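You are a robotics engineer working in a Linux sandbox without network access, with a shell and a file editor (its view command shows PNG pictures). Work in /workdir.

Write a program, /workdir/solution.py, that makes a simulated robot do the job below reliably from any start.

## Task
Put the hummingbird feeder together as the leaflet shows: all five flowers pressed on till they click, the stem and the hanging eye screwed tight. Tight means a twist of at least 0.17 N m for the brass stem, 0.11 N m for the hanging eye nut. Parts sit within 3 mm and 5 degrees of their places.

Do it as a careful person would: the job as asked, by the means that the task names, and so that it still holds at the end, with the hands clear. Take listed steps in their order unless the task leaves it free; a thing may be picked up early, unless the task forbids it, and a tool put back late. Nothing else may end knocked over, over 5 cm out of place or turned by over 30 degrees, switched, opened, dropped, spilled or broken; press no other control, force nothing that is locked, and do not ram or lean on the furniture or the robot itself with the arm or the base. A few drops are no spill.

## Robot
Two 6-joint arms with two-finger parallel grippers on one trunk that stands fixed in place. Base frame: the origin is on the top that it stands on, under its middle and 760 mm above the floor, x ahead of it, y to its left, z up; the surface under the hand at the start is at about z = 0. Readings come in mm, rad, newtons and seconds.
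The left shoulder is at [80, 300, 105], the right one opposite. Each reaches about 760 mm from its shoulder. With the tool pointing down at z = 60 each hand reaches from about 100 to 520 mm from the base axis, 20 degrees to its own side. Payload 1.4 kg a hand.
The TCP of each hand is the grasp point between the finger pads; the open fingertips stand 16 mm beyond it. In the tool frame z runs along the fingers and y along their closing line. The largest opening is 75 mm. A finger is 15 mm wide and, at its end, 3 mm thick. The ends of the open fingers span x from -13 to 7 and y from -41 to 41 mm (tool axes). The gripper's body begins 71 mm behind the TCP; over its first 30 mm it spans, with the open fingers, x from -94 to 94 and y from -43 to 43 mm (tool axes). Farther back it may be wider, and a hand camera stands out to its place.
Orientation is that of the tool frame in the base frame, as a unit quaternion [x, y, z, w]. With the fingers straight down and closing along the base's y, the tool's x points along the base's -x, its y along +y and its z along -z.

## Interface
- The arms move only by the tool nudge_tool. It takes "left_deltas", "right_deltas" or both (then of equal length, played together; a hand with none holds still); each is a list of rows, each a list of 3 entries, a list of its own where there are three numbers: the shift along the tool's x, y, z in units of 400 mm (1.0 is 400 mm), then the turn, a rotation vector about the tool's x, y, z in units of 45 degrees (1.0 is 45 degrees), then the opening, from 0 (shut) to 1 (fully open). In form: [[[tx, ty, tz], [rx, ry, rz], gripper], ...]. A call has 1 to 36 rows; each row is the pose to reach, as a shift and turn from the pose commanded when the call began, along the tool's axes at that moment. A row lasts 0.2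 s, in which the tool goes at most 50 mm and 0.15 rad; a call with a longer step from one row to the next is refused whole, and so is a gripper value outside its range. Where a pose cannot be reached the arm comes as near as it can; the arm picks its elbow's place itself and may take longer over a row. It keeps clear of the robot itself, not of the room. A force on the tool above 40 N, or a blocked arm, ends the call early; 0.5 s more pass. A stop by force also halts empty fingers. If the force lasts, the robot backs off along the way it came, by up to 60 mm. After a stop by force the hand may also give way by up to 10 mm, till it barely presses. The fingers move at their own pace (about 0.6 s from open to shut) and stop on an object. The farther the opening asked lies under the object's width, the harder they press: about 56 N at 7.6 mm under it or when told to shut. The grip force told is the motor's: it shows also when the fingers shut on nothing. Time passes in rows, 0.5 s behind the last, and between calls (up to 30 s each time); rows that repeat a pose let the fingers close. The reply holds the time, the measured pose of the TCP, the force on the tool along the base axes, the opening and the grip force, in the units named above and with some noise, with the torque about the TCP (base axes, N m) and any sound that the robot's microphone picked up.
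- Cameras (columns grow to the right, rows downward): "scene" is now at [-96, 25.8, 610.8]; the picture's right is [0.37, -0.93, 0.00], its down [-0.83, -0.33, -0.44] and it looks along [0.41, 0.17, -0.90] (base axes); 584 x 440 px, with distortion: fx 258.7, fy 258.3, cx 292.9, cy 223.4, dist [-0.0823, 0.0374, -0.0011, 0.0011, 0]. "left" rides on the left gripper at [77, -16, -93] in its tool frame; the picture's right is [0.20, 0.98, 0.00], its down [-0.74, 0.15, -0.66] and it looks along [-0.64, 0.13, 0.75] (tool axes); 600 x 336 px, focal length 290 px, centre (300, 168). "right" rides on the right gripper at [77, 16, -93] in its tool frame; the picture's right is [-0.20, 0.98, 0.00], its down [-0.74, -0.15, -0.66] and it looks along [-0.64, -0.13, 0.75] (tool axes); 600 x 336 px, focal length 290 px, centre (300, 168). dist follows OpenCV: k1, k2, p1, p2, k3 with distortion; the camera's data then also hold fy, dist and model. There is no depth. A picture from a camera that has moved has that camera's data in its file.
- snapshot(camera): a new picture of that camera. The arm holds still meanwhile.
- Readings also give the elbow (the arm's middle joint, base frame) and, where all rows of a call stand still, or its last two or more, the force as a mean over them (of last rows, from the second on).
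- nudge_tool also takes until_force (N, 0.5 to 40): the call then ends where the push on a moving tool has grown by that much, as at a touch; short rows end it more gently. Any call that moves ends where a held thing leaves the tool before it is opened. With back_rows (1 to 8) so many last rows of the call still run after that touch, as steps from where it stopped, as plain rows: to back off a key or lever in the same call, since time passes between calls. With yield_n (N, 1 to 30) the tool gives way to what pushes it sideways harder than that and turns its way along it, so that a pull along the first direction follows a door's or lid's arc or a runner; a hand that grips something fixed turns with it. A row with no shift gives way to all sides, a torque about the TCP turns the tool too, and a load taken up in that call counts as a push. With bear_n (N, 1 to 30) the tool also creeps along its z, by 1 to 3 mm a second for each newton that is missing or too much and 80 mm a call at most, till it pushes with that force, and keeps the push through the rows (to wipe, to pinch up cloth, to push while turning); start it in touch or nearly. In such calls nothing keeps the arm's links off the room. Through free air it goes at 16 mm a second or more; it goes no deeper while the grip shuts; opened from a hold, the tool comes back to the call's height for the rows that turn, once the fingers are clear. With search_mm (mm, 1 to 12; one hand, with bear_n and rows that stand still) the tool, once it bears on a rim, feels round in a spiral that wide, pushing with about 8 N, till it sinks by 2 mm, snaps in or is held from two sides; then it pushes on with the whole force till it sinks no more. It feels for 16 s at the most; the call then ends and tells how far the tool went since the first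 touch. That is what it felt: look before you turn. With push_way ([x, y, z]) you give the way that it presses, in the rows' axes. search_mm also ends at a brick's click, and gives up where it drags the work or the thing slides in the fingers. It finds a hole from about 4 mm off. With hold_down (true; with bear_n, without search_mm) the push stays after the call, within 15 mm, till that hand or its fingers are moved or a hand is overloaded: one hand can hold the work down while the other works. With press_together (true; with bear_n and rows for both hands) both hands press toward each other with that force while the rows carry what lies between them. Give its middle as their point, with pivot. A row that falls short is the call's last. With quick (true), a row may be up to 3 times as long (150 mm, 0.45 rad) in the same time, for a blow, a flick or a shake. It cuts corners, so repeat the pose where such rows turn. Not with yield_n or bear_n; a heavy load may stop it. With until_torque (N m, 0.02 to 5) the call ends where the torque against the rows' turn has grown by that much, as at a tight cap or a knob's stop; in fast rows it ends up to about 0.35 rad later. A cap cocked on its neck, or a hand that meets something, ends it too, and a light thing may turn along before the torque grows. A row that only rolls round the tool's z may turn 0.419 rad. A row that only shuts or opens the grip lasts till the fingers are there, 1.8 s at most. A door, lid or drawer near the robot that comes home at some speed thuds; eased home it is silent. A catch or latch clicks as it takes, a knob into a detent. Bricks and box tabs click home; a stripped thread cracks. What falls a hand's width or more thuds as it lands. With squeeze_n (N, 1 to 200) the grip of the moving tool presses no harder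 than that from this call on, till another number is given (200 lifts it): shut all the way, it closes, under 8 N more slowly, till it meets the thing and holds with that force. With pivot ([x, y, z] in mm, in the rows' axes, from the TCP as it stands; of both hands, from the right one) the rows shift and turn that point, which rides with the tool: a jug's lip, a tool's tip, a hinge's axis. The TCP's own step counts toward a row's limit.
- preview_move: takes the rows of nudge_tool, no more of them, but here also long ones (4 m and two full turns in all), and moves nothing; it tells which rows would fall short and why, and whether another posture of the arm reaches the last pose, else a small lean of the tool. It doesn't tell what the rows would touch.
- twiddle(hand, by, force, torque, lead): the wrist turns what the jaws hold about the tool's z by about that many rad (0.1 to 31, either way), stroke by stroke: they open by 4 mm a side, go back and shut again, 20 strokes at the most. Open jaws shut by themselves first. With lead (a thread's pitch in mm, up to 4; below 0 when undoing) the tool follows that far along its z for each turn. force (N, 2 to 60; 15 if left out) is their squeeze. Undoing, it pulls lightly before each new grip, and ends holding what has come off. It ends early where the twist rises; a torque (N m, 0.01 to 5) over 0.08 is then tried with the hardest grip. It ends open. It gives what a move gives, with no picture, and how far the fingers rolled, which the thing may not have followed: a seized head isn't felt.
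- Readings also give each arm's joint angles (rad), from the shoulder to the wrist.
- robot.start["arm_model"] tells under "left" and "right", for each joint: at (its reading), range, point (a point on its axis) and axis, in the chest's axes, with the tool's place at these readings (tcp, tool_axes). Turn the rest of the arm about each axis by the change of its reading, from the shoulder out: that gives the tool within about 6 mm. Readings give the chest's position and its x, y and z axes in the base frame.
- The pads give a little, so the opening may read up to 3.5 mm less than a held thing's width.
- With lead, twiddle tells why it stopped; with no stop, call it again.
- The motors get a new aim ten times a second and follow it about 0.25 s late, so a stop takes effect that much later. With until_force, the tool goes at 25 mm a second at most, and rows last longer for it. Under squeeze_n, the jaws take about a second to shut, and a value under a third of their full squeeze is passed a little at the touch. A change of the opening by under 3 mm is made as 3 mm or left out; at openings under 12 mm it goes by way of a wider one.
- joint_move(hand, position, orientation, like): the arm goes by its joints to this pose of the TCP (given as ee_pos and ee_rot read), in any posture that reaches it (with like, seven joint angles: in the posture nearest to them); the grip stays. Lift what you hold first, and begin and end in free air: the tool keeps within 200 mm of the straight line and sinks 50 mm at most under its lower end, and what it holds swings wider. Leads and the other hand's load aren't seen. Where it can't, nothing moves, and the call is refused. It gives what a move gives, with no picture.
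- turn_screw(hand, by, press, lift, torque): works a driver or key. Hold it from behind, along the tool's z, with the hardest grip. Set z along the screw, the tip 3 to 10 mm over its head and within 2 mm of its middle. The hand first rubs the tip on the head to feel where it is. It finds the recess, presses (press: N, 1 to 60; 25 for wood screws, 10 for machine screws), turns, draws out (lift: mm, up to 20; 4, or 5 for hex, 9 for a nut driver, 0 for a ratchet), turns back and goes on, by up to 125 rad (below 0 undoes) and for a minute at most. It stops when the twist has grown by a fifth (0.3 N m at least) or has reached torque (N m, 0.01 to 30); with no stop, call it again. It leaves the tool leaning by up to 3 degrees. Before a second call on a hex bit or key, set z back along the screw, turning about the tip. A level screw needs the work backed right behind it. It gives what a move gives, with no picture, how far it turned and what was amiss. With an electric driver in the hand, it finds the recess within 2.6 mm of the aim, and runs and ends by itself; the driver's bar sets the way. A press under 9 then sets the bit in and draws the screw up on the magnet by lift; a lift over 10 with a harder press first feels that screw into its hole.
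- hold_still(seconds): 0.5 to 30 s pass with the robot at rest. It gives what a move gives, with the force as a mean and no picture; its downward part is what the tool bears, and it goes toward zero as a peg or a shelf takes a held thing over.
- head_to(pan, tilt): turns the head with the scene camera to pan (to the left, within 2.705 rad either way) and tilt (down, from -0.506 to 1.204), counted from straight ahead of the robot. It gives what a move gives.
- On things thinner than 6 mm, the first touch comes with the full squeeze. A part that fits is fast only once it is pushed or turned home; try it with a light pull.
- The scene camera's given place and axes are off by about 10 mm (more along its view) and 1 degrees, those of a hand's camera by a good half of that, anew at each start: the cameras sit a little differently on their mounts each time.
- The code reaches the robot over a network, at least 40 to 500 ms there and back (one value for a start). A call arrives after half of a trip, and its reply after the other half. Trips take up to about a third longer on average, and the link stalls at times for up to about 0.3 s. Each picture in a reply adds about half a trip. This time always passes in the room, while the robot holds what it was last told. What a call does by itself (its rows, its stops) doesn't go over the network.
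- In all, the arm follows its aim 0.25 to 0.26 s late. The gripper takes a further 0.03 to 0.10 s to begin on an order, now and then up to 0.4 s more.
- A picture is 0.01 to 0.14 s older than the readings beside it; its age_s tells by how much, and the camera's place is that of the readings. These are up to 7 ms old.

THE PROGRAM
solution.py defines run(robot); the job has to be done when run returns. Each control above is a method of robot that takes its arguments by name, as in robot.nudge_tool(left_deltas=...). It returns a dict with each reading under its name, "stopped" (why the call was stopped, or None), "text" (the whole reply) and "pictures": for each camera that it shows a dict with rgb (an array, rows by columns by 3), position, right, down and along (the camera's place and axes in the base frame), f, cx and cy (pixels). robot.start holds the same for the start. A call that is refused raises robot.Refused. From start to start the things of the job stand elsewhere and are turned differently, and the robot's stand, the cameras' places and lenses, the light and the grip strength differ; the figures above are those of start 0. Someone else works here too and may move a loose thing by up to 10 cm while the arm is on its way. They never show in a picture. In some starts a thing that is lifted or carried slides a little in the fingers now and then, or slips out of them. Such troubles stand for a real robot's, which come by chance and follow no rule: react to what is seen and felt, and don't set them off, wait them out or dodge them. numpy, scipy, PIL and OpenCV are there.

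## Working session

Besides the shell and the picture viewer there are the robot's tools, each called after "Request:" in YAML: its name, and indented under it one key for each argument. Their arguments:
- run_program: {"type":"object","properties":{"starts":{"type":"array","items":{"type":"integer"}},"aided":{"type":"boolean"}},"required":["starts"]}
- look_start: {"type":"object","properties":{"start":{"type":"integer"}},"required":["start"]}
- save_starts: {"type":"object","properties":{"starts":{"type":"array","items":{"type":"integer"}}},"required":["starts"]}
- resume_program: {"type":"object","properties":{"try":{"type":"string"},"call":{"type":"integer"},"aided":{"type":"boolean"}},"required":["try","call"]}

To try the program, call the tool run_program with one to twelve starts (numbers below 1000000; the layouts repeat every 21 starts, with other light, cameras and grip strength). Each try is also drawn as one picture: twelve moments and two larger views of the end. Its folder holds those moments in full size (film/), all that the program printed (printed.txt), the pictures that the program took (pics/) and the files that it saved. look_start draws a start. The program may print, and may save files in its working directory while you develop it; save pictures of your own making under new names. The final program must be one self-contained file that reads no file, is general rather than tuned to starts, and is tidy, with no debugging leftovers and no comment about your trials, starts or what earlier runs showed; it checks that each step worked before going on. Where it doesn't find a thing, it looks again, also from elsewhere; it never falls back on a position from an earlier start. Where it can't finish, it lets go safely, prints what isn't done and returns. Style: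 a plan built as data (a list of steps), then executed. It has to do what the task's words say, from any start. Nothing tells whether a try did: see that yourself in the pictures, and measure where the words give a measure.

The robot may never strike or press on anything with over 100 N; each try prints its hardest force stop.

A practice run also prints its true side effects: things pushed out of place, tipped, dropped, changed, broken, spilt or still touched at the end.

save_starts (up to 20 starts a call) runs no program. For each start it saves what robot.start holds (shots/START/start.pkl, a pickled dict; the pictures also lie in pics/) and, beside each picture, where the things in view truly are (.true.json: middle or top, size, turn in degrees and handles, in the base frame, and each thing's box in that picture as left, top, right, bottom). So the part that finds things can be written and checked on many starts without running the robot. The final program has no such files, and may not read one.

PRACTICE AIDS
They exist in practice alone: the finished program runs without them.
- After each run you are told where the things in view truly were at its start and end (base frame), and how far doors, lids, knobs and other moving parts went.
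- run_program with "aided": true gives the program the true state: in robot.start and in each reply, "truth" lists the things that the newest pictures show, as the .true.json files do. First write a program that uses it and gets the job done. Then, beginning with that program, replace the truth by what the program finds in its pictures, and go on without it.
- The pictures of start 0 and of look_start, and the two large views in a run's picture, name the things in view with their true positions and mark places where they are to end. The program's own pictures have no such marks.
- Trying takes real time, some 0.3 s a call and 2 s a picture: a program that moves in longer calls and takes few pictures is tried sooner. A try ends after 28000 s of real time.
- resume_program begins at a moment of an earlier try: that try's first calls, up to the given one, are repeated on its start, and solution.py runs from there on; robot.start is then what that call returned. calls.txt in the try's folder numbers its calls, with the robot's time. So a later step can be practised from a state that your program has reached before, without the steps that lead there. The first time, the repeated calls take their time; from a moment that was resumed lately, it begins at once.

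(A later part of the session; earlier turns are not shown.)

```bash
cd /workdir && cat src/b_arm* src/h_watch*
```

```text
# ---------------------------------------------------------------- the arm

JOINTS = [0, 1, 3, 4, 5, 6]
FRICTION_LAG = np.array([5, 8, 9, 6.5, 6, 7.5]) * 1e-3
STIFFNESS = np.array([80, 80, 80, 10, 10, 10])
SHAKE = (2.4, -2.2, 2, -1.8, 1.6, -1.4, 1.3, -1.2, 1.1, -1, 0.9, -0.8, 0.7, -0.5, 0)
SHAKE_WAY = np.array([1, 1, -1, 1, 1, 1])
FULL_OPENING = 75.0
TIP = 14.6
CAMERA_MOUNT = pose(Rotation.from_matrix(np.array(
    [[0.2028, 0.9792, 0], [-0.7383, 0.153, -0.6569], [-0.6433, 0.133, 0.754]]).T).as_matrix(),
    [77.4, -15.9, -92.6])
FOCAL, CENTRE = 290.2, np.array([299.5, 167.5])
# The robot keeps its hand, taken as balls (x, y, z, radius), off its body, taken as posts (x, y, top, radius).
HAND_BALLS = np.array([[96, -19, -93, 33], [0, 58, -57, 32], [0, -58, -57, 32],
                       [0, 38, -6, 34], [0, -38, -6, 34], [-50, 0, -70, 89]])
BODY_POSTS = np.array([[60, 300, 110, 40], [60, 234, 37, 24], [60, 366, 37, 24], [-25, 0, 600, 1], [0, 0, 46, 27],
                       [60, -300, 150, 45], [60, -234, 37, 24]])

# What calibration finds: offsets of joints 2 to 6, the base's height, the camera's shift and turn, the base's tilt.
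OFFSETS, HEIGHT, CAMERA, TILT = slice(0, 5), 5, slice(6, 12), slice(12, 14)
USUAL_ERROR = np.array([1.0, 0, 0, 0, 0, 0, 0, 0, 0, 0, 0, 0, -0.1, -1.15])
ERROR_SPREAD = np.array([0.8, 1.5, 3, 3, 3, 5, 4, 4, 7, 0.6, 0.6, 0.6, 0.15, 0.25])
JOINT_PLAY = np.radians([0.15, 0.05, 0.05, 0.1, 0.18, 0.1])


class Trouble(Exception):
    """A step did not go as it should."""


class Shortfall(Trouble):
    """The robot would not take the arm all the way."""


def fold_right_arm(robot):
    """Raises the idle hand and draws it back, which leaves the left arm room on that side."""
    shares = np.linspace(0, 1, 15)[1:].tolist()
    robot.nudge_tool(right_deltas=[[[0.33 * s, 0, -s], [0, -2 * s, 0], 1] for s in shares])


class Camera:
    def __init__(self, tool, error):
        e = error[CAMERA]
        self.pose = tool @ CAMERA_MOUNT @ pose(spin(e[3:6], 1), e[:3])
        self.position = self.pose[:3, 3]

    def local(self, points):
        return (np.asarray(points, float) - self.position) @ self.pose[:3, :3]

    def project(self, points):
        p = self.local(points)
        return CENTRE + FOCAL * p[..., :2] / np.maximum(p[..., 2:], 1.0)

    def rays(self, pixels):
        p = (np.asarray(pixels, float) - CENTRE) / FOCAL
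        return np.concatenate([p, np.ones_like(p[..., :1])], -1) @ self.pose[:3, :3].T

    def at_height(self, pixels, z):
        rays = self.rays(pixels)
        reach = (z - self.position[2]) / np.minimum(rays[..., 2], -1e-3)
        return self.position + rays * reach[..., None]


class Arm:
    """The left arm, moved by true poses: its calibration stands between them and the motors."""

    def __init__(self, robot):
        self.robot, self.reply = robot, robot.start
        model = robot.start["arm_model"]["left"]
        chest = np.array(robot.start["chest position"])
        self.rest = np.array(model["at"])[JOINTS]
        self.limits = np.array(model["range"])[JOINTS]
        self.points = np.array(model["point"])[JOINTS] + chest
        self.axes = unit(np.array(model["axis"])[JOINTS])
        self.home = pose(Rotation.from_matrix(np.array(model["tool_axes"]).T).as_matrix(),
                         np.array(model["tcp"]) + chest)
        self.error = USUAL_ERROR
        self.opening, self.clicked = FULL_OPENING, False
        self.anchor()

    def forward(self, q, jacobian=False):
        t, points, axes = np.eye(4), [], []
        for point, axis, angle in zip(self.points, self.axes, np.degrees(q - self.rest)):
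            points.append(carry(t, point))
            axes.append(t[:3, :3] @ axis)
            r = spin(axis, angle)
            t = t @ pose(r, point - r @ point)
        t = t @ self.home
        if jacobian:
            return t, np.vstack([np.cross(axes, t[:3, 3] - points).T, 200 * np.array(axes).T])
        return t

    def offsets(self, error):
        return np.radians(np.r_[0, error[OFFSETS]])

    def stand(self, error):
        """The motion that takes the arm's base to where it truly is."""
        return shifted(turned(np.eye(4), np.r_[error[TILT], 0], 1, self.points[0]), error[HEIGHT] * UP)

    def joints_for(self, target, near=None):
        """Joint readings at which the tool truly has this pose, or None if out of reach."""
        target = inverse(self.stand(self.error)) @ target
        if near is None:
            q = self.rest.copy()
            q[0] = -np.radians(self.outward(target[:3, 3]))
        else:
            q = near + self.offsets(self.error)
        for _ in range(40):
            t, jac = self.forward(q, True)
            miss = np.r_[target[:3, 3] - t[:3, 3], 200 * rotvec(target[:3, :3] @ t[:3, :3].T)]
            if np.abs(miss).max() < 0.01:
                q = q - self.offsets(self.error)
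                return q if self.leeway(q) > 0.03 else None
            step = np.linalg.solve(jac.T @ jac + 25 * np.eye(6), jac.T @ miss)
            q = q + step * min(1, 0.4 / np.abs(step).max())
        return None

    def leeway(self, q):
        """How far a posture is from the joints' ends and from meeting the body, 100 mm counting as a radian."""
        ways = np.maximum(carry(self.forward(q), HAND_BALLS[:, :3])[:, None] - BODY_POSTS[:, :3], [-np.inf, -np.inf, 0])
        gaps = np.linalg.norm(ways, axis=-1) - BODY_POSTS[:, 3] - HAND_BALLS[:, 3:]
        return min(gaps.min() / 100, (q - self.limits[:, 0]).min(), (self.limits[:, 1] - q).min())

    def outward(self, point):
        return bearing(np.asarray(point)[:2] - self.points[0, :2])

    def joints(self):
        return np.array(self.reply["left_joint angles"])[JOINTS]

    def read_pose(self):
        return pose(self.forward(self.joints())[:3, :3], self.reply["left_ee_pos"])

    def correct(self, read, q, error=None):
        error = self.error if error is None else error
        return self.stand(error) @ self.forward(q + self.offsets(error)) @ inverse(self.forward(q)) @ read

    def pose_at(self, q):
        return self.stand(self.error) @ self.forward(q + self.offsets(self.error))

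    def where(self):
        return self.correct(self.read_pose(), self.joints())

    def width(self):
        return self.reply["left_opening"]

    def twist(self):
        """The clockwise twist in N m: the mean of the reading and of what the wrist's lag tells."""
        return (self.reply["left_moment"][2] + STIFFNESS[5] * (self.joints()[5] - self.aim[5])) / 2

    def anchor(self):
        """Takes the place where the arm rests for the place it is told to be."""
        self.command, self.lead, self.push = self.read_pose(), np.zeros(6), 0.0
        self.aim = self.joints()
        for _ in range(2):
            t, jac = self.forward(self.aim, True)
            self.aim = self.aim + np.linalg.pinv(jac) @ np.r_[self.command[:3, 3] - t[:3, 3], 0, 0, 0]

    def rows(self, poses, shut=0):
        """Rows through tool poses, their turns running on past a half turn. So many of the first keep the grip."""
        rows, turn = [], np.zeros(3)
        for step in (inverse(self.command) @ t for t in poses):
            short = rotvec(step[:3, :3])
            turn = min(short, short - 2 * np.pi * unit(short), key=lambda way: np.linalg.norm(way - turn))
            opening = float(self.opening / FULL_OPENING) if len(rows) >= shut else 0.0
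            rows.append([(step[:3, 3] / 400).tolist(), (turn / (np.pi / 4)).tolist(), opening])
        return rows

    def allows(self, postures):
        """Whether the robot would take the arm through these postures."""
        sample = postures[::-1 - len(postures) // 36][::-1]
        preview = self.robot.preview_move(left_deltas=self.rows(map(self.forward, sample)))
        return "would fall short" not in preview["text"]

    def send(self, rows, **options):
        self.reply = self.robot.nudge_tool(left_deltas=rows, **options)
        self.clicked |= "snap" in self.reply["text"]

    def play(self, postures, shut=0, **options):
        """Sends joint postures as rows of tool poses. Tells whether a stop that was asked for came."""
        poses, longest = [self.command], 90 if options.get("quick") else 45
        for goal in map(self.forward, postures):
            last = poses[-1]
            count = int(separation(last, goal, 320) / longest) + 1
            poses += [between(last, goal, i / count) for i in range(1, count)] + [goal]
        for first in range(1, len(poses), 36):
            batch = poses[first:first + 36]
            self.send(self.rows(batch, shut + 1 - first), **options)
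            stop = self.reply["stopped"]
            if stop or "out of reach" in self.reply["text"]:
                self.anchor()
                if stop and "until_torque" in options and "torque" in stop:
                    return True
                raise Trouble(stop) if stop else Shortfall("the arm fell short")
            self.command = batch[-1]
        return False

    def track(self, waypoints, step=30.0, start=None):
        """Joint postures along straight lines through true poses, or None if out of reach."""
        q, postures = self.aim if start is None else start, []
        here = self.pose_at(q)
        for goal in waypoints:
            count = int(separation(here, goal, 222) / step) + 1
            for i in range(count):
                q = self.joints_for(between(here, goal, (i + 1) / count), q)
                if q is None:
                    return None
                postures.append(q)
            here = goal
        return postures + [q]

    def follow(self, postures, push=0.0, release=False, settle=False, **options):
        """Goes through postures, each joint led by its friction, and comes to push down with so many N.

        Releasing lets the push die away over the last rows. Settling shakes the friction off at the end.
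        """
        postures, rows = postures + postures[-1:] * (2 + int(abs(push - self.push) / 3) - len(postures)), []
        for i, q in enumerate(postures, 1):
            wanted = min(push, 3 * (len(postures) - i)) if release else push
            self.lead = np.clip(self.lead + (q - self.aim) / 1e-3, -1, 1)
            self.aim, self.push = q, self.push + np.clip(wanted - self.push, -3, 3)
            rows.append(q + self.lead * FRICTION_LAG - self.push * self.forward(q, True)[1][2] / 1000 / STIFFNESS)
        if settle:
            rows += [self.aim + a * SHAKE_WAY * FRICTION_LAG for a in SHAKE]
        stopped = self.play(rows, **options)
        if settle:
            self.anchor()
        return stopped

    def move(self, *waypoints, step=30.0, **options):
        postures = self.track(waypoints, step)
        if postures is None:
            raise Trouble("a pose is out of reach")
        return self.follow(postures, **options)

    def home_in(self, goal):
        """Creeps till the readings show the tool right over or at the goal. Gives the pose that was aimed at."""
        aimed = goal
        for _ in range(4):
            self.move(aimed, step=2)
            miss = (goal - self.where())[:3, 3] * [1, 1, 0]
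            if np.linalg.norm(miss) < 0.45:
                break
            aimed = shifted(aimed, 0.8 * miss)
        return aimed

    def press(self, newtons):
        if newtons != self.push:
            self.follow([self.aim], newtons)

    def grip(self, opening, **options):
        self.opening = min(opening, FULL_OPENING)
        row = [[0, 0, 0], [0, 0, 0], float(self.opening / FULL_OPENING)]
        self.send([row] * 2, **options)
        return self.width()

    def release(self, opening):
        """Opens the fingers as the last of the push dies away, so that they do not pull at what they leave."""
        self.opening = min(opening, FULL_OPENING)
        if self.push:
            self.follow([self.aim], shut=np.ceil(self.push / 3) - 2)
        self.grip(opening)

    def look(self):
        return View(self, self.robot.snapshot(camera="left")["pictures"]["left"]["rgb"])


# ---------------------------------------------------------------- keeping track of the feeder and the parts

# Where the hand looks at the table from: the TCP, the azimuth, the tilt and the lean.
SURVEY = [((230, 320, 150), -60, 20, 10), ((290, 430, 150), -80, -10, 10), ((260, 380, 150), 80, 5, -20),
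          ((260, 410, 150), 150, -10, 0), ((290, 370, 150), 90, 20, -20), ((340, 220, 150), 70, -5, -10),
          ((270, 120, 150), 20, -5, -10), ((270, -50, 160), 30, 5, -20), ((190, -100, 160), -70, 20, 0),
          ((230, 30, 150), -60, 10, 0), ((230, 180, 150), -70, 0, 10), ((310, 160, 150), -130, -10, 10),
          ((250, -40, 150), -110, 20, 0), ((250, -60, 150), -140, 5, 10)]
WORK_SPOTS = np.array([[190, -25, 0], [185, -50, 0], [180, -75, 0], [175, -100, 0]], float)
COVER_FOOT, COVER_TOP, FLOWER_FOOT = 28.0, 39.5, 40.0
SPIGOTS = circle(SPIGOT_RING, 5)
STUD, ROD_END = lathe((58, 3.7), (69, 3.7)), lathe((145, 2.8), (155.6, 2.8))


class Watch(Bench):
    """Finds things and looks the feeder over. The feeder's parts are listed from the basin upward."""

    def __init__(self, robot):
        super().__init__(robot)
        self.calibrated, self.tours, self.cover_spot = False, 0, None

    def tour(self):
        """Pictures of the whole table, from other places each time."""
        shift = 22 * heading(137 * self.tours) * bool(self.tours)
        self.tours += 1
        self.arm.opening, views = FULL_OPENING, []
        gauge = self.gauge()
        for position, *angles in SURVEY:
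            q = self.arm.joints_for(pose(hand_rotation(*angles), position + shift))
            raised = [] if q is None else [q - lift * SHOULDER for lift in LIFTS[:6]]
            q = next((q for q in raised if gauge.room(self.arm.pose_at(q), TALLEST_LOOSE) > MARGIN + 8), None)
            if q is not None:
                self.travel(q, TALLEST_LOOSE, settle=not self.calibrated)
                views.append(self.arm.look())
        return views

    def survey(self, views):
        """Finds the loose parts anew, looking again while some are missing. It adds to the views given."""
        wanted = Counter({name: kind.count for name, kind in KINDS.items()}) - census(self.feeder)
        for _ in range(3 if wanted else 0):
            views = views[-16:] + self.tour()
            self.calibrated = self.calibrated or calibrate(self.arm, views) >= 12
            for floors in ((3,), (3, 22, COVER_TOP)) if self.calibrated else ():
                self.loose = find(views, wanted, self.feeder, floors)
                if census(self.loose) == wanted:
                    return self.ground()
        return self.ground()

    def ground(self):
        """Notes where the parts were first seen, and sets those near the table's height on it or on the tray."""
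        small = np.array([thing.core() for thing in self.loose if thing.kind not in ("basin", "cover")])
        if self.tray is None and len(small):
            self.tray = (small.min(0) + small.max(0)) * [0.5, 0.5, 0]
        for thing in self.loose:
            height = foot(thing.kind, thing.pose)
            if height < 11:
                on_tray = self.tray is not None and np.abs(thing.core() - self.tray)[:2].max() < TRAY_HALF
                thing.pose = shifted(thing.pose, (TRAY_FLOOR * on_tray - height) * UP)
            if thing.kind == "cover" and self.cover_spot is None:
                self.cover_spot = thing.pose[:3, 3] * [1, 1, 0]

    def spare_spots(self, kind):
        """Where a part may be put aside: in the tray if it is small, where the cover lay, or where the work is.

        After a setback another spot comes first.
        """
        spots = [] if self.cover_spot is None else [self.cover_spot, *(self.cover_spot + circle(55, 6))]
        if self.tray is not None and kind not in ("basin", "cover"):
            spots = [self.tray + [*offset, TRAY_FLOOR] for offset in product((0, -38, 38), repeat=2)] + spots
        else:
            spots += list(WORK_SPOTS)
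        return list(np.roll(spots, -self.setbacks, axis=0))

    def shift_feeder(self, motion):
        for thing in self.feeder:
            thing.pose = motion @ thing.pose

    def add_to_feeder(self, thing):
        self.feeder = sorted(self.feeder + [thing], key=lambda t: t.pose[2, 3])

    def feeder_shape(self):
        if len(self.feeder) == 1:
            return SHAPES["basin"]
        stub = {"cover": STUD, "flower": STUD, "cup": ROD_END}.get(self.feeder[-1].kind)
        layers = [] if stub is None else [("yellow", [stub])]
        for colour, things in groupby(self.feeder[:0:-1], lambda t: t.kind != "flower" and KINDS[t.kind].colour):
            layers.append((colour, [piece for t in things for piece in t.pieces(inverse(self.feeder[0].pose))]))
        return Shape(layers, 72, {"dot": SPIGOTS + (COVER_FOOT + SPIGOT_Z) * UP,
                                  "eye": SPIGOTS + (FLOWER_FOOT + EYE_Z) * UP})

    def ports(self):
        """The flowers on the feeder, by the numbers of their spigots."""
        frame = inverse(self.feeder[0].pose)
        return {round(bearing(carry(frame, t.core())) / 72) % 5: t for t in self.feeder if t.kind == "flower"}

    def sight_feeder(self, view, point):
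        """Measures where a point of the feeder is as seen from here. Tells whether the feeder was seen."""
        shape, before = self.feeder_shape(), self.feeder[0].pose
        screens = self.held.pieces(view.tool()) if self.held else []
        t, _ = slide([view], shape, before, 14, screens=screens)
        spread = [3, 3, 3, 0.15, 0.15, 5] if shape.period else [3, 3, 0 if self.held else 2, 0, 0, 0]
        found = fit(view, shape, t, spread, point, screens=screens)
        if found.support < 0.4 or abs(found.pose[2, 3]) > 10:
            return False
        upright = righted(found.pose) @ found.pose
        upright = shifted(upright, carry(found.pose, point) - carry(upright, point))
        taken = self.ports()
        turn = max(range(5), key=lambda k: sum(((i + k) % 5 in taken) == (sort == "eye") for sort, i in found.marks))
        self.shift_feeder(upright @ pose(spin(UP, -72 * turn)) @ inverse(before))
        return True

    def find_feeder(self):
        """Looks for the cover's red disc round its last place. Gives the pictures, or none if it is not found."""
        cover, views = self.feeder[1], []
        last = cover.core()
        for turns in ((0, 45), (-45, 0), (70, -70), (25, -25)):
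            outward = self.arm.outward(cover.core())
            views += [self.look_at(cover.core(), outward + turn, 20, 330, berth=90) for turn in turns]
            near = [lump for lump in lumps(views, ["red", "yellow"], last[2]) if np.linalg.norm(lump[0] - last) < 170]
            middle, radius = max(near, key=lambda lump: lump[1], default=(last, 0))
            if radius > 45:
                self.shift_feeder(pose(position=(middle - cover.core()) * [1, 1, 0]))
            if any(self.sight_feeder(view, COVER_TOP * UP) for view in views[::-1]):
                return views
        return []

    def look_at_feeder(self, thing, turn=0):
        """Takes a picture of a part of the feeder and gives it, if it shows the feeder."""
        middle = thing.points().mean(0)
        view = self.look_at(middle, self.arm.outward(middle) + turn, 12, 190)
        return view if self.sight_feeder(view, carry(inverse(self.feeder[0].pose), middle)) else None

    def checklist(self):
        """What is looked for on the feeder: its topmost part and a flower on each spigot."""
        top, ports = [t for t in self.feeder if t.kind != "flower"][-1], self.ports()
        spots = SPIGOTS + FLOWER_FOOT * UP if len(self.feeder) > 1 else []
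        return [top] + [ports.get(i) or Thing("flower", self.feeder[0].pose @ pose(position=spot), work=1)
                        for i, spot in enumerate(spots)]

    def at_its_height(self, view, thing):
        if thing in self.feeder[:2]:
            return True
        shape = SHAPES[thing.kind]
        turns = [thing.pose @ pose(spin(UP, turn)) for turn in (range(0, 180, 20) if shape.period else [0])]
        found = max((fit(view, shape, t, [0.1, 0.1, 2, 0, 0, 20 * bool(shape.period)]) for t in turns),
                    key=lambda f: f.support)
        return found.support > 0.4 and abs(found.pose[2, 3] - thing.pose[2, 3]) < 3

    def inspect(self):
        """Looks the feeder over. What two pictures show to be otherwise than thought is noted as a trouble."""
        doubts, seated, misses = dict.fromkeys(range(len(self.checklist())), 0), False, 0
        for turn in (0, 50, -50, 20, 80, -80, -20):
            unsettled = [i for i, doubt in doubts.items() if 0 <= doubt < 2] or [0] * (not seated and doubts[0] < 0)
            if not unsettled or misses == 2:
                break
            view = self.look_at_feeder(self.checklist()[unsettled[0]], turn)
            if view is None:
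                misses += 1
                continue
            seated = seated or self.at_its_height(view, self.checklist()[0])
            for i, thing in enumerate(self.checklist()):
                there = thing in self.feeder[:2] or presence(view, thing, [t for t in self.feeder if t is not thing])
                if there is not None:
                    doubts[i] += -1 if there == (thing in self.feeder) else 1
        if misses == 2:
            raise Trouble("the feeder is not where it was")
        things, remarks = self.checklist(), []
        for thing in (things[i] for i, doubt in doubts.items() if doubt > 0):
            remarks.append(f"a {thing.kind} is {'missing' if thing in self.feeder else 'on unexpectedly'}")
            (self.feeder.remove if thing in self.feeder else self.add_to_feeder)(thing)
        if not seated and things[0] in self.feeder:
            things[0].fast = False
            remarks.append(f"the {things[0].kind} is not seen at its height")
        if remarks:
            raise Trouble(", ".join(remarks))
```

```bash
cd /workdir && cat src/a_base* src/e_shapes* /tmp/mcov.py tools/ed.py; ls; ls tries 2>/dev/null | tail -15
```

```text
"""Puts the hummingbird feeder together with the left arm, guided by its hand camera.

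The arm first calibrates itself on the parts it sees. Each part is then found by its outline,
picked up, measured in the fingers against its seat in one picture, and set on, pressed or screwed.
"""
from collections import Counter
from contextlib import suppress
from dataclasses import dataclass, field
from functools import lru_cache
from itertools import groupby, islice, product, takewhile

import cv2
import numpy as np
from scipy import ndimage as ndi
from scipy.spatial import ConvexHull
from scipy.spatial.transform import Rotation

# ---------------------------------------------------------------- geometry (mm, degrees)

UP = np.array([0.0, 0.0, 1.0])


def unit(v):
    v = np.asarray(v, float)
    return v / np.maximum(np.linalg.norm(v, axis=-1, keepdims=True), 1e-12)


def spin(axis, degrees):
    return cv2.Rodrigues(np.radians(degrees) * np.asarray(axis, float))[0]


def rotvec(matrix):
    return Rotation.from_matrix(matrix).as_rotvec()


def pose(rotation=np.eye(3), position=(0, 0, 0)):
    out = np.eye(4)
    out[:3, :3], out[:3, 3] = rotation, position
    return out


def inverse(t):
    return np.linalg.inv(t)


def carry(t, points):
    return np.asarray(points, float) @ t[:3, :3].T + t[:3, 3]


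def shifted(t, offset):
    return pose(t[:3, :3], t[:3, 3] + offset)


def turned(t, axis, degrees, about):
    r = spin(axis, degrees)
    return pose(r, about - r @ about) @ t


def separation(a, b, lever):
    """How far two poses are apart, a turn counting as the way that the end of a lever goes."""
    angle = np.arccos(np.clip((np.trace(a[:3, :3].T @ b[:3, :3]) - 1) / 2, -1, 1))
    return max(np.linalg.norm(b[:3, 3] - a[:3, 3]), lever * angle)


def between(a, b, share):
    w = rotvec(a[:3, :3].T @ b[:3, :3])
    return pose(a[:3, :3] @ spin(np.degrees(w), share), a[:3, 3] + share * (b[:3, 3] - a[:3, 3]))


def heading(degrees):
    return np.array([np.cos(np.radians(degrees)), np.sin(np.radians(degrees)), 0.0])


def bearing(v):
    return np.degrees(np.arctan2(v[1], v[0]))


def wrap(degrees):
    return (degrees + 180) % 360 - 180


def lean_of(t):
    return np.degrees(np.arccos(np.clip(t[2, 2], -1, 1)))


def righted(t, lean=0.0):
    """The motion about its own origin that leaves a thing with this lean."""
    axis = np.cross(t[:3, 2], UP) if abs(t[2, 2]) < 1 - 1e-9 else t[:3, 1]
    return turned(np.eye(4), unit(axis), lean_of(t) - lean, t[:3, 3])


def hand_rotation(azimuth, tilt, lean=0.0):
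    """Camera facing along the azimuth, fingers tilted forward from straight down."""
    down = np.diag([-1.0, 1.0, -1.0])
    return spin(UP, azimuth) @ spin([0, 1, 0], -tilt) @ spin([1, 0, 0], lean) @ down


def solve(residuals, x, scale, rounds=10):
    """Robust least squares; returns the solution and its residuals."""
    def cost(r):
        return np.log1p((r / scale) ** 2).sum()

    x = np.array(x, float)
    r = residuals(x)
    for _ in range(rounds):
        jac = np.stack([(residuals(x + 1e-4 * e) - r) / 1e-4 for e in np.eye(len(x))], 1)
        weighted = jac / (1 + (r / scale) ** 2)[:, None]
        step = np.linalg.solve(weighted.T @ jac + 1e-9 * np.eye(len(x)), weighted.T @ r)
        for share in (1, 0.4, 0.1):
            trial = residuals(x - share * step)
            if cost(trial) < cost(r):
                break
        else:
            break
        gain = cost(r) - cost(trial)
        x, r = x - share * step, trial
        if gain < 1e-4 * cost(r):
            break
    return x, r


# ---------------------------------------------------------------- the parts' shapes

def lathe(*rings):
    """A convex turned piece from (height, radius) pairs."""
    return np.concatenate([circle(r, 72 if r > 40 else 24) + h * UP for h, r in rings])


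def hoop(height, radius, wire):
    """An upright ring in the plane y = 0, as short convex pieces."""
    ball = np.r_[circle(wire, 8), circle(wire, 8)[:, [0, 2, 1]], circle(wire, 8)[:, [2, 0, 1]]]
    nodes = circle(radius, 12)[:, [0, 2, 1]] + height * UP
    return [np.r_[ball + a, ball + b] for a, b in zip(nodes, np.roll(nodes, 1, 0))]


@dataclass
class Shape:
    """Layers of one colour each, the foremost first, the angle at which it repeats, and its round marks.

    A layer without a colour only hides what is behind it.
    """
    layers: list
    period: float = 0.0
    marks: dict = field(default_factory=dict)

    def pieces(self, t=np.eye(4)):
        return [carry(t, piece) for _, pieces in self.layers for piece in pieces]


SHAPES = {
    "basin": Shape([("yellow", [lathe((37, 3.9), (68.5, 3.9), (69, 3.4))]),
                    ("red", [lathe((5, 11.63), (36.5, 11.63))])]),
    "cover": Shape([("red", [lathe((0, 79.2), (8.1, 79.2), (11.5, 76.3)), lathe((11, 14.3), (30, 14.3))])],
                   72, {"dot": circle(SPIGOT_RING, 5) + SPIGOT_Z * UP}),
    "flower": Shape([("yellow", [lathe((0, 10.5), (14, 10.5))]
                      + [lathe((13.2, 6.75), (16.5, 6.75)) + p for p in circle(9.95, 6)])],
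                    60, {"eye": EYE_Z * UP[None]}),
    "stem": Shape([("yellow", [lathe((0, 12.5), (14.2, 12.5), (19.6, 5.6)), lathe((19, 4.95), (52, 4.95)),
                               lathe((51.6, 4.95), (56.3, 11), (59.5, 11)),
                               lathe((59, 2.85), (97.3, 2.85), (97.6, 2.5))])]),
    "cup": Shape([("red", [lathe((0, 17.75), (6.1, 21.6), (7.5, 22.6), (24.2, 22.8)), lathe((20, 7.5), (27.5, 7.5))])]),
    "nut": Shape([("yellow", [lathe((0, 12), (11.2, 12), (16, 3))] + hoop(26.5, 10.85, 1.85))], 180),
}


# ---------------------------------------------------------------- fitting shapes to pictures

def outline(view, camera, shape, t, screens=()):
    """For each layer: its colour, the visible points of its outline and their inward normals."""
    front, layers = paint(screens, camera), []
    for colour, pieces in shape.layers:
        pieces = [carry(t, piece) for piece in pieces]
        points, normals = [], []
        for piece in pieces:
            pixels = camera.project(piece)
            hull = cv2.convexHull(pixels.astype(np.float32), returnPoints=False)[:, 0]
            hull = np.r_[hull, hull[0]]
            sides = np.diff(pixels[hull], axis=0)
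            length = np.r_[0, np.cumsum(np.linalg.norm(sides, axis=1))]
            at = np.arange(0.5, length[-1], max(2.0, length[-1] / 160))
            points.append(np.stack([np.interp(at, length, piece[hull, i]) for i in range(3)], 1))
            normals.append(unit(sides[np.searchsorted(length, at) - 1, ::-1]) * [-1, 1])
        points, normals = np.concatenate(points), np.concatenate(normals)
        pixels = camera.project(points)
        keep = ~covered(front, pixels + 2 * normals) & view.sees(pixels - normals) & view.sees(pixels + normals)
        front = paint(pieces, camera, front)
        keep &= ~covered(front, pixels - 2 * normals)
        layers.append((colour, points[keep], normals[keep]))
    return [layer for layer in layers if layer[0]]


def colour_edges(view, colour, pixels, normals, reach):
    """Where the colour sets in along each normal, and whether it does so clearly."""
    t = np.arange(-reach - 3, reach + 3.01, 0.5)
    line = pixels[:, None] + normals[:, None] * t[None, :, None]
    rgb, tint = np.stack([sample(channel, line) for channel in view.channels], -1), sample(view.tint[colour], line)
    rise = tint[:, 7:-1] - tint[:, 1:-7]
    best = (np.linalg.norm(rgb[:, 5:-3] - rgb[:, 3:-5], axis=2) * np.clip(rise / 0.45, 0, 1) ** 2).argmax(1)
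    i, k = np.arange(len(pixels)), np.clip(best, 2, rise.shape[1] - 3)
    around = rgb[i[:, None], k[:, None] + np.arange(9)]
    steps = np.einsum("ntc,nc->nt", np.diff(around, axis=1), unit(around[:, -1] - around[:, 0]))
    weight = np.maximum(steps, 0) ** 3 + 1e-9
    at = t[k] + weight @ np.arange(0.25, 4, 0.5) / weight.sum(1)
    return pixels + normals * at[:, None], (np.abs(best - k) < 2) & (rise[i, k] > 0.1) & (tint[i, k + 7] > 0.3)


def slide(views, shape, guess, reach, ways=np.eye(3)[:2], screens=()):
    """Shifts a shape to where its colours are most plainly inside its outline; gives that and a score."""
    steps = np.linspace(-reach, reach, 2 * int(min(reach / 1.3, 12)) + 1)
    grid = np.stack(np.meshgrid(steps, steps), -1).reshape(-1, 2) @ ways
    score = -1e-3 * np.linalg.norm(grid, axis=1)
    for view in views:
        camera = view.camera()
        for colour, points, normals in outline(view, camera, shape, guess, screens):
            pixels = camera.project(points[::2] + grid[:, None])
            inner, outer = (nearest(view.tint[colour], pixels + gap * normals[::2]) for gap in (2, -2))
            score = score + (np.clip(inner - outer, -0.1, 0.3) - 0.1).sum(1)
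    return shifted(guess, grid[score.argmax()]), score.max()


def sight_marks(view, shape, t, screens):
    """The shape's marks that are in sight, as (sort, index, pixel), and its turn that matches them."""
    camera, seen, turn = view.camera(), [], 0.0
    front = paint(screens, camera)
    for sort, marks in shape.marks.items() if lean_of(t) < 20 else ():
        z = carry(t, marks)[:, 2].mean()
        pixels = camera.project(dark_dots(view, z)[0] if sort == "dot" else flower_eyes(view, z))
        for pixel in pixels[~covered(front, pixels)]:
            eye, ray = carry(inverse(t), camera.position), camera.rays(pixel) @ t[:3, :3]
            place = eye + ray * (marks[0, 2] - eye[2]) / ray[2]
            if abs(np.linalg.norm(place[:2]) - np.linalg.norm(marks[0, :2])) < 4:
                seen.append((sort, place, pixel))
    if seen and "dot" in shape.marks:
        phases = np.array([5 * bearing(place) for _, place, _ in seen])
        turn = wrap(phases[(np.abs(wrap(phases - phases[:, None])) < 25).sum(1).argmax()]) / 5
    gaps = [np.linalg.norm(shape.marks[sort] - spin(UP, -turn) @ place, axis=1) for sort, place, _ in seen]
    return [(sort, gap.argmin(), pixel) for (sort, _, pixel), gap in zip(seen, gaps) if gap.min() < 5], turn


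@dataclass
class Fit:
    """A pose, the share of the outline that has an edge there, and the marks seen as (sort, index)."""
    pose: np.ndarray
    support: float = 0.0
    marks: tuple = ()


def fit(view, shape, t, spread, pivot=np.zeros(3), axes=np.eye(3), screens=()):
    """Moves a shape till its outline lies on the view's colour edges and its marks on those seen.

    The spread tells how far its pivot may be off along and about the axes (0: not at all).
    """
    spread, camera, marks = np.array(spread, float), view.camera(), []
    free, pivot = np.nonzero(spread)[0], carry(t, pivot)

    def placed(x):
        full = np.zeros(6)
        full[free] = x
        return shifted(turned(t, axes @ full[3:], 1, pivot), axes @ full[:3])

    def residuals(x):
        miss = camera.project(carry(placed(x), found[:, :3])) - found[:, 3:5]
        return np.r_[(miss * found[:, 5:]).sum(1), x / spread[free]]

    x = np.zeros(len(free))
    for stage, reach in enumerate((4, 3, 2, 2)):
        if stage == 2:
            marks, turn = sight_marks(view, shape, placed(x), screens)
            t = t @ pose(spin(UP, turn))
        found, total = [], 0
        for colour, points, normals in outline(view, camera, shape, placed(x), screens):
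            edges, good = colour_edges(view, colour, camera.project(points), normals, reach)
            found.append(np.c_[carry(inverse(placed(x)), points), edges, normals][good])
            total += len(points)
        count = sum(map(len, found))
        if count < 12:
            return Fit(t)
        found = np.concatenate(found + [[np.r_[shape.marks[sort][index], pixel, way] for way in np.eye(2)] * 12
                                        for sort, index, pixel in marks])
        x, r = solve(residuals, x, 0.3 * reach, 5)
    return Fit(placed(x), (np.abs(r[:count]) < 1.2).sum() / total, tuple(mark[:2] for mark in marks))


import sys; sys.path.insert(0,'/tmp')
from ob import *
_play=Arm.play
def play(s,P,**o):
    for q in P: M.low=np.minimum(M.low,clutter(s,q,M.tx))
    return _play(s,P,**o)
Arm.play=play
_pick=Bench.pick
def pick(s,th,tool): M.txt='az%.0f t%.0f'%(wrap(azimuth_of(tool)-s.arm.outward(tool[:3,3])),180-lean_of(tool)); _pick(s,th,tool)
Bench.pick=pick
for tx in (240,340):
  for dx,y in ((-47,447),(-5,430),(-20,490),(40,440),(30,470),(-90,520),(-130,440),(70,410)):
    M.tx=tx; M.low=np.full(4,999.); j=layout(tx); j.tray=j.tray+[-8,-10,0]; j.loose=j.loose[2:]+[mk('cover',tx+dx,y,0)]; j.feeder=[mk('basin',190,-25,0)]
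    j.arm.follow([np.r_[0.5,EASY_POSTURE,0]]); M.low[:]=999; M.txt=''
    try: j.do(PLAN[1]); r='ok'
    except Trouble as e: r=str(e)
    print(tx,dx,y,r,M.txt,M.low.round(),flush=True)
def sub(f,a,b):
    import glob
    f=glob.glob('/workdir/src/'+f+'*')[0]
    s=open(f).read(); assert s.count(a)==1,(f,a,s.count(a)); open(f,'w').write(s.replace(a,b))
__pycache__
old
pics
runs
shots
solution.py
src
start0
tools
view
```

```bash
cd /workdir && ls runs | tail -30; ls runs/056_start137 runs/056_start79; cat runs/056_start137/printed.txt; cat runs/056_start79/printed.txt; sed -n 255,300p runs/056_start137/calls.txt | cut -c1-220
```

```text
047_start74
048_start74
049_start2
050_start2
051_start2
052_start2
053_start74
054_start103
054_start116
054_start21
054_start48
054_start56
054_start62
054_start72
054_start74
054_start86
054_start95
055_start2
056_start105
056_start107
056_start124
056_start137
056_start48
056_start50
056_start66
056_start76
056_start79
056_start89
056_start93
056_start95
runs/056_start137:
calls.txt
film
film.png
pics
printed.txt
solution.py

runs/056_start79:
calls.txt
film
film.png
pics
printed.txt
solution.py
Trouble: the arm fell short
Trouble: the arm fell short
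Trouble: the arm fell short
Trouble: the arm fell short
The feeder is put together.
Trouble: the cover is not where it was
Traceback (most recent call last):
  File "solution.py", line 1873, in run
    execute(job)
    ~~~~~~~^^^^^
  File "solution.py", line 1862, in execute
    job.do(job.steps_left()[0])
    ~~~~~~^^^^^^^^^^^^^^^^^^^^^
  File "solution.py", line 1772, in do
    thing = step.bring(self, step)
  File "solution.py", line 1667, in set_on
    self.fetch(step.kind, self.tilts_for(point))
    ~~~~~~~~~~^^^^^^^^^^^^^^^^^^^^^^^^^^^^^^^^^^
  File "solution.py", line 1579, in fetch
    self.stand_up(things[-1], at_once=attempt > 0 or self.setbacks % 3 < 2)
    ~~~~~~~~~~~~~^^^^^^^^^^^^^^^^^^^^^^^^^^^^^^^^^^^^^^^^^^^^^^^^^^^^^^^^^^
  File "solution.py", line 1557, in stand_up
    tool, lean = at_once and self.upending(thing) or (next(self.grasps(thing, ANY_TILT), None), None)
                             ~~~~~~~~~~~~~^^^^^^^
  File "solution.py", line 1535, in upending
    for lean, tool in product(ON_ITS_SIDE if thing.upturned else UPRIGHT_ENOUGH[thing.kind], grasps):
                                                                 ~~~~~~~~~~~~~~^^^^^^^^^^^^
KeyError: 'cover'
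255 661.9 s nudge_tool
256 662.4 s snapshot
257 666.8 s nudge_tool
258 668.5 s nudge_tool
259 670.0 s nudge_tool
260 671.4 s nudge_tool
261 673.3 s nudge_tool
262 673.7 s snapshot
263 676.2 s preview_move
264 684.4 s nudge_tool
265 688.2 s nudge_tool
266 689.5 s nudge_tool
267 691.3 s nudge_tool
268 692.9 s preview_move
269 700.0 s nudge_tool
270 701.0 s nudge_tool
271 702.5 s nudge_tool
272 704.0 s preview_move
273 711.0 s nudge_tool
274 712.3 s nudge_tool
275 714.0 s nudge_tool
276 715.5 s preview_move
277 722.6 s nudge_tool
278 723.9 s nudge_tool
279 725.5 s nudge_tool
280 727.2 s preview_move
281 728.3 s preview_move
282 735.2 s nudge_tool
283 737.2 s nudge_tool
284 739.0 s nudge_tool
285 740.5 s nudge_tool
286 742.6 s nudge_tool
287 748.8 s nudge_tool
288 749.2 s snapshot
289 753.6 s nudge_tool
290 753.9 s snapshot
291 758.9 s nudge_tool
292 759.3 s snapshot
293 765.0 s nudge_tool
294 765.4 s snapshot
295 768.8 s nudge_tool
296 769.1 s snapshot
297 777.9 s nudge_tool
298 779.3 s nudge_tool
299 779.7 s snapshot
300 785.0 s nudge_tool
```

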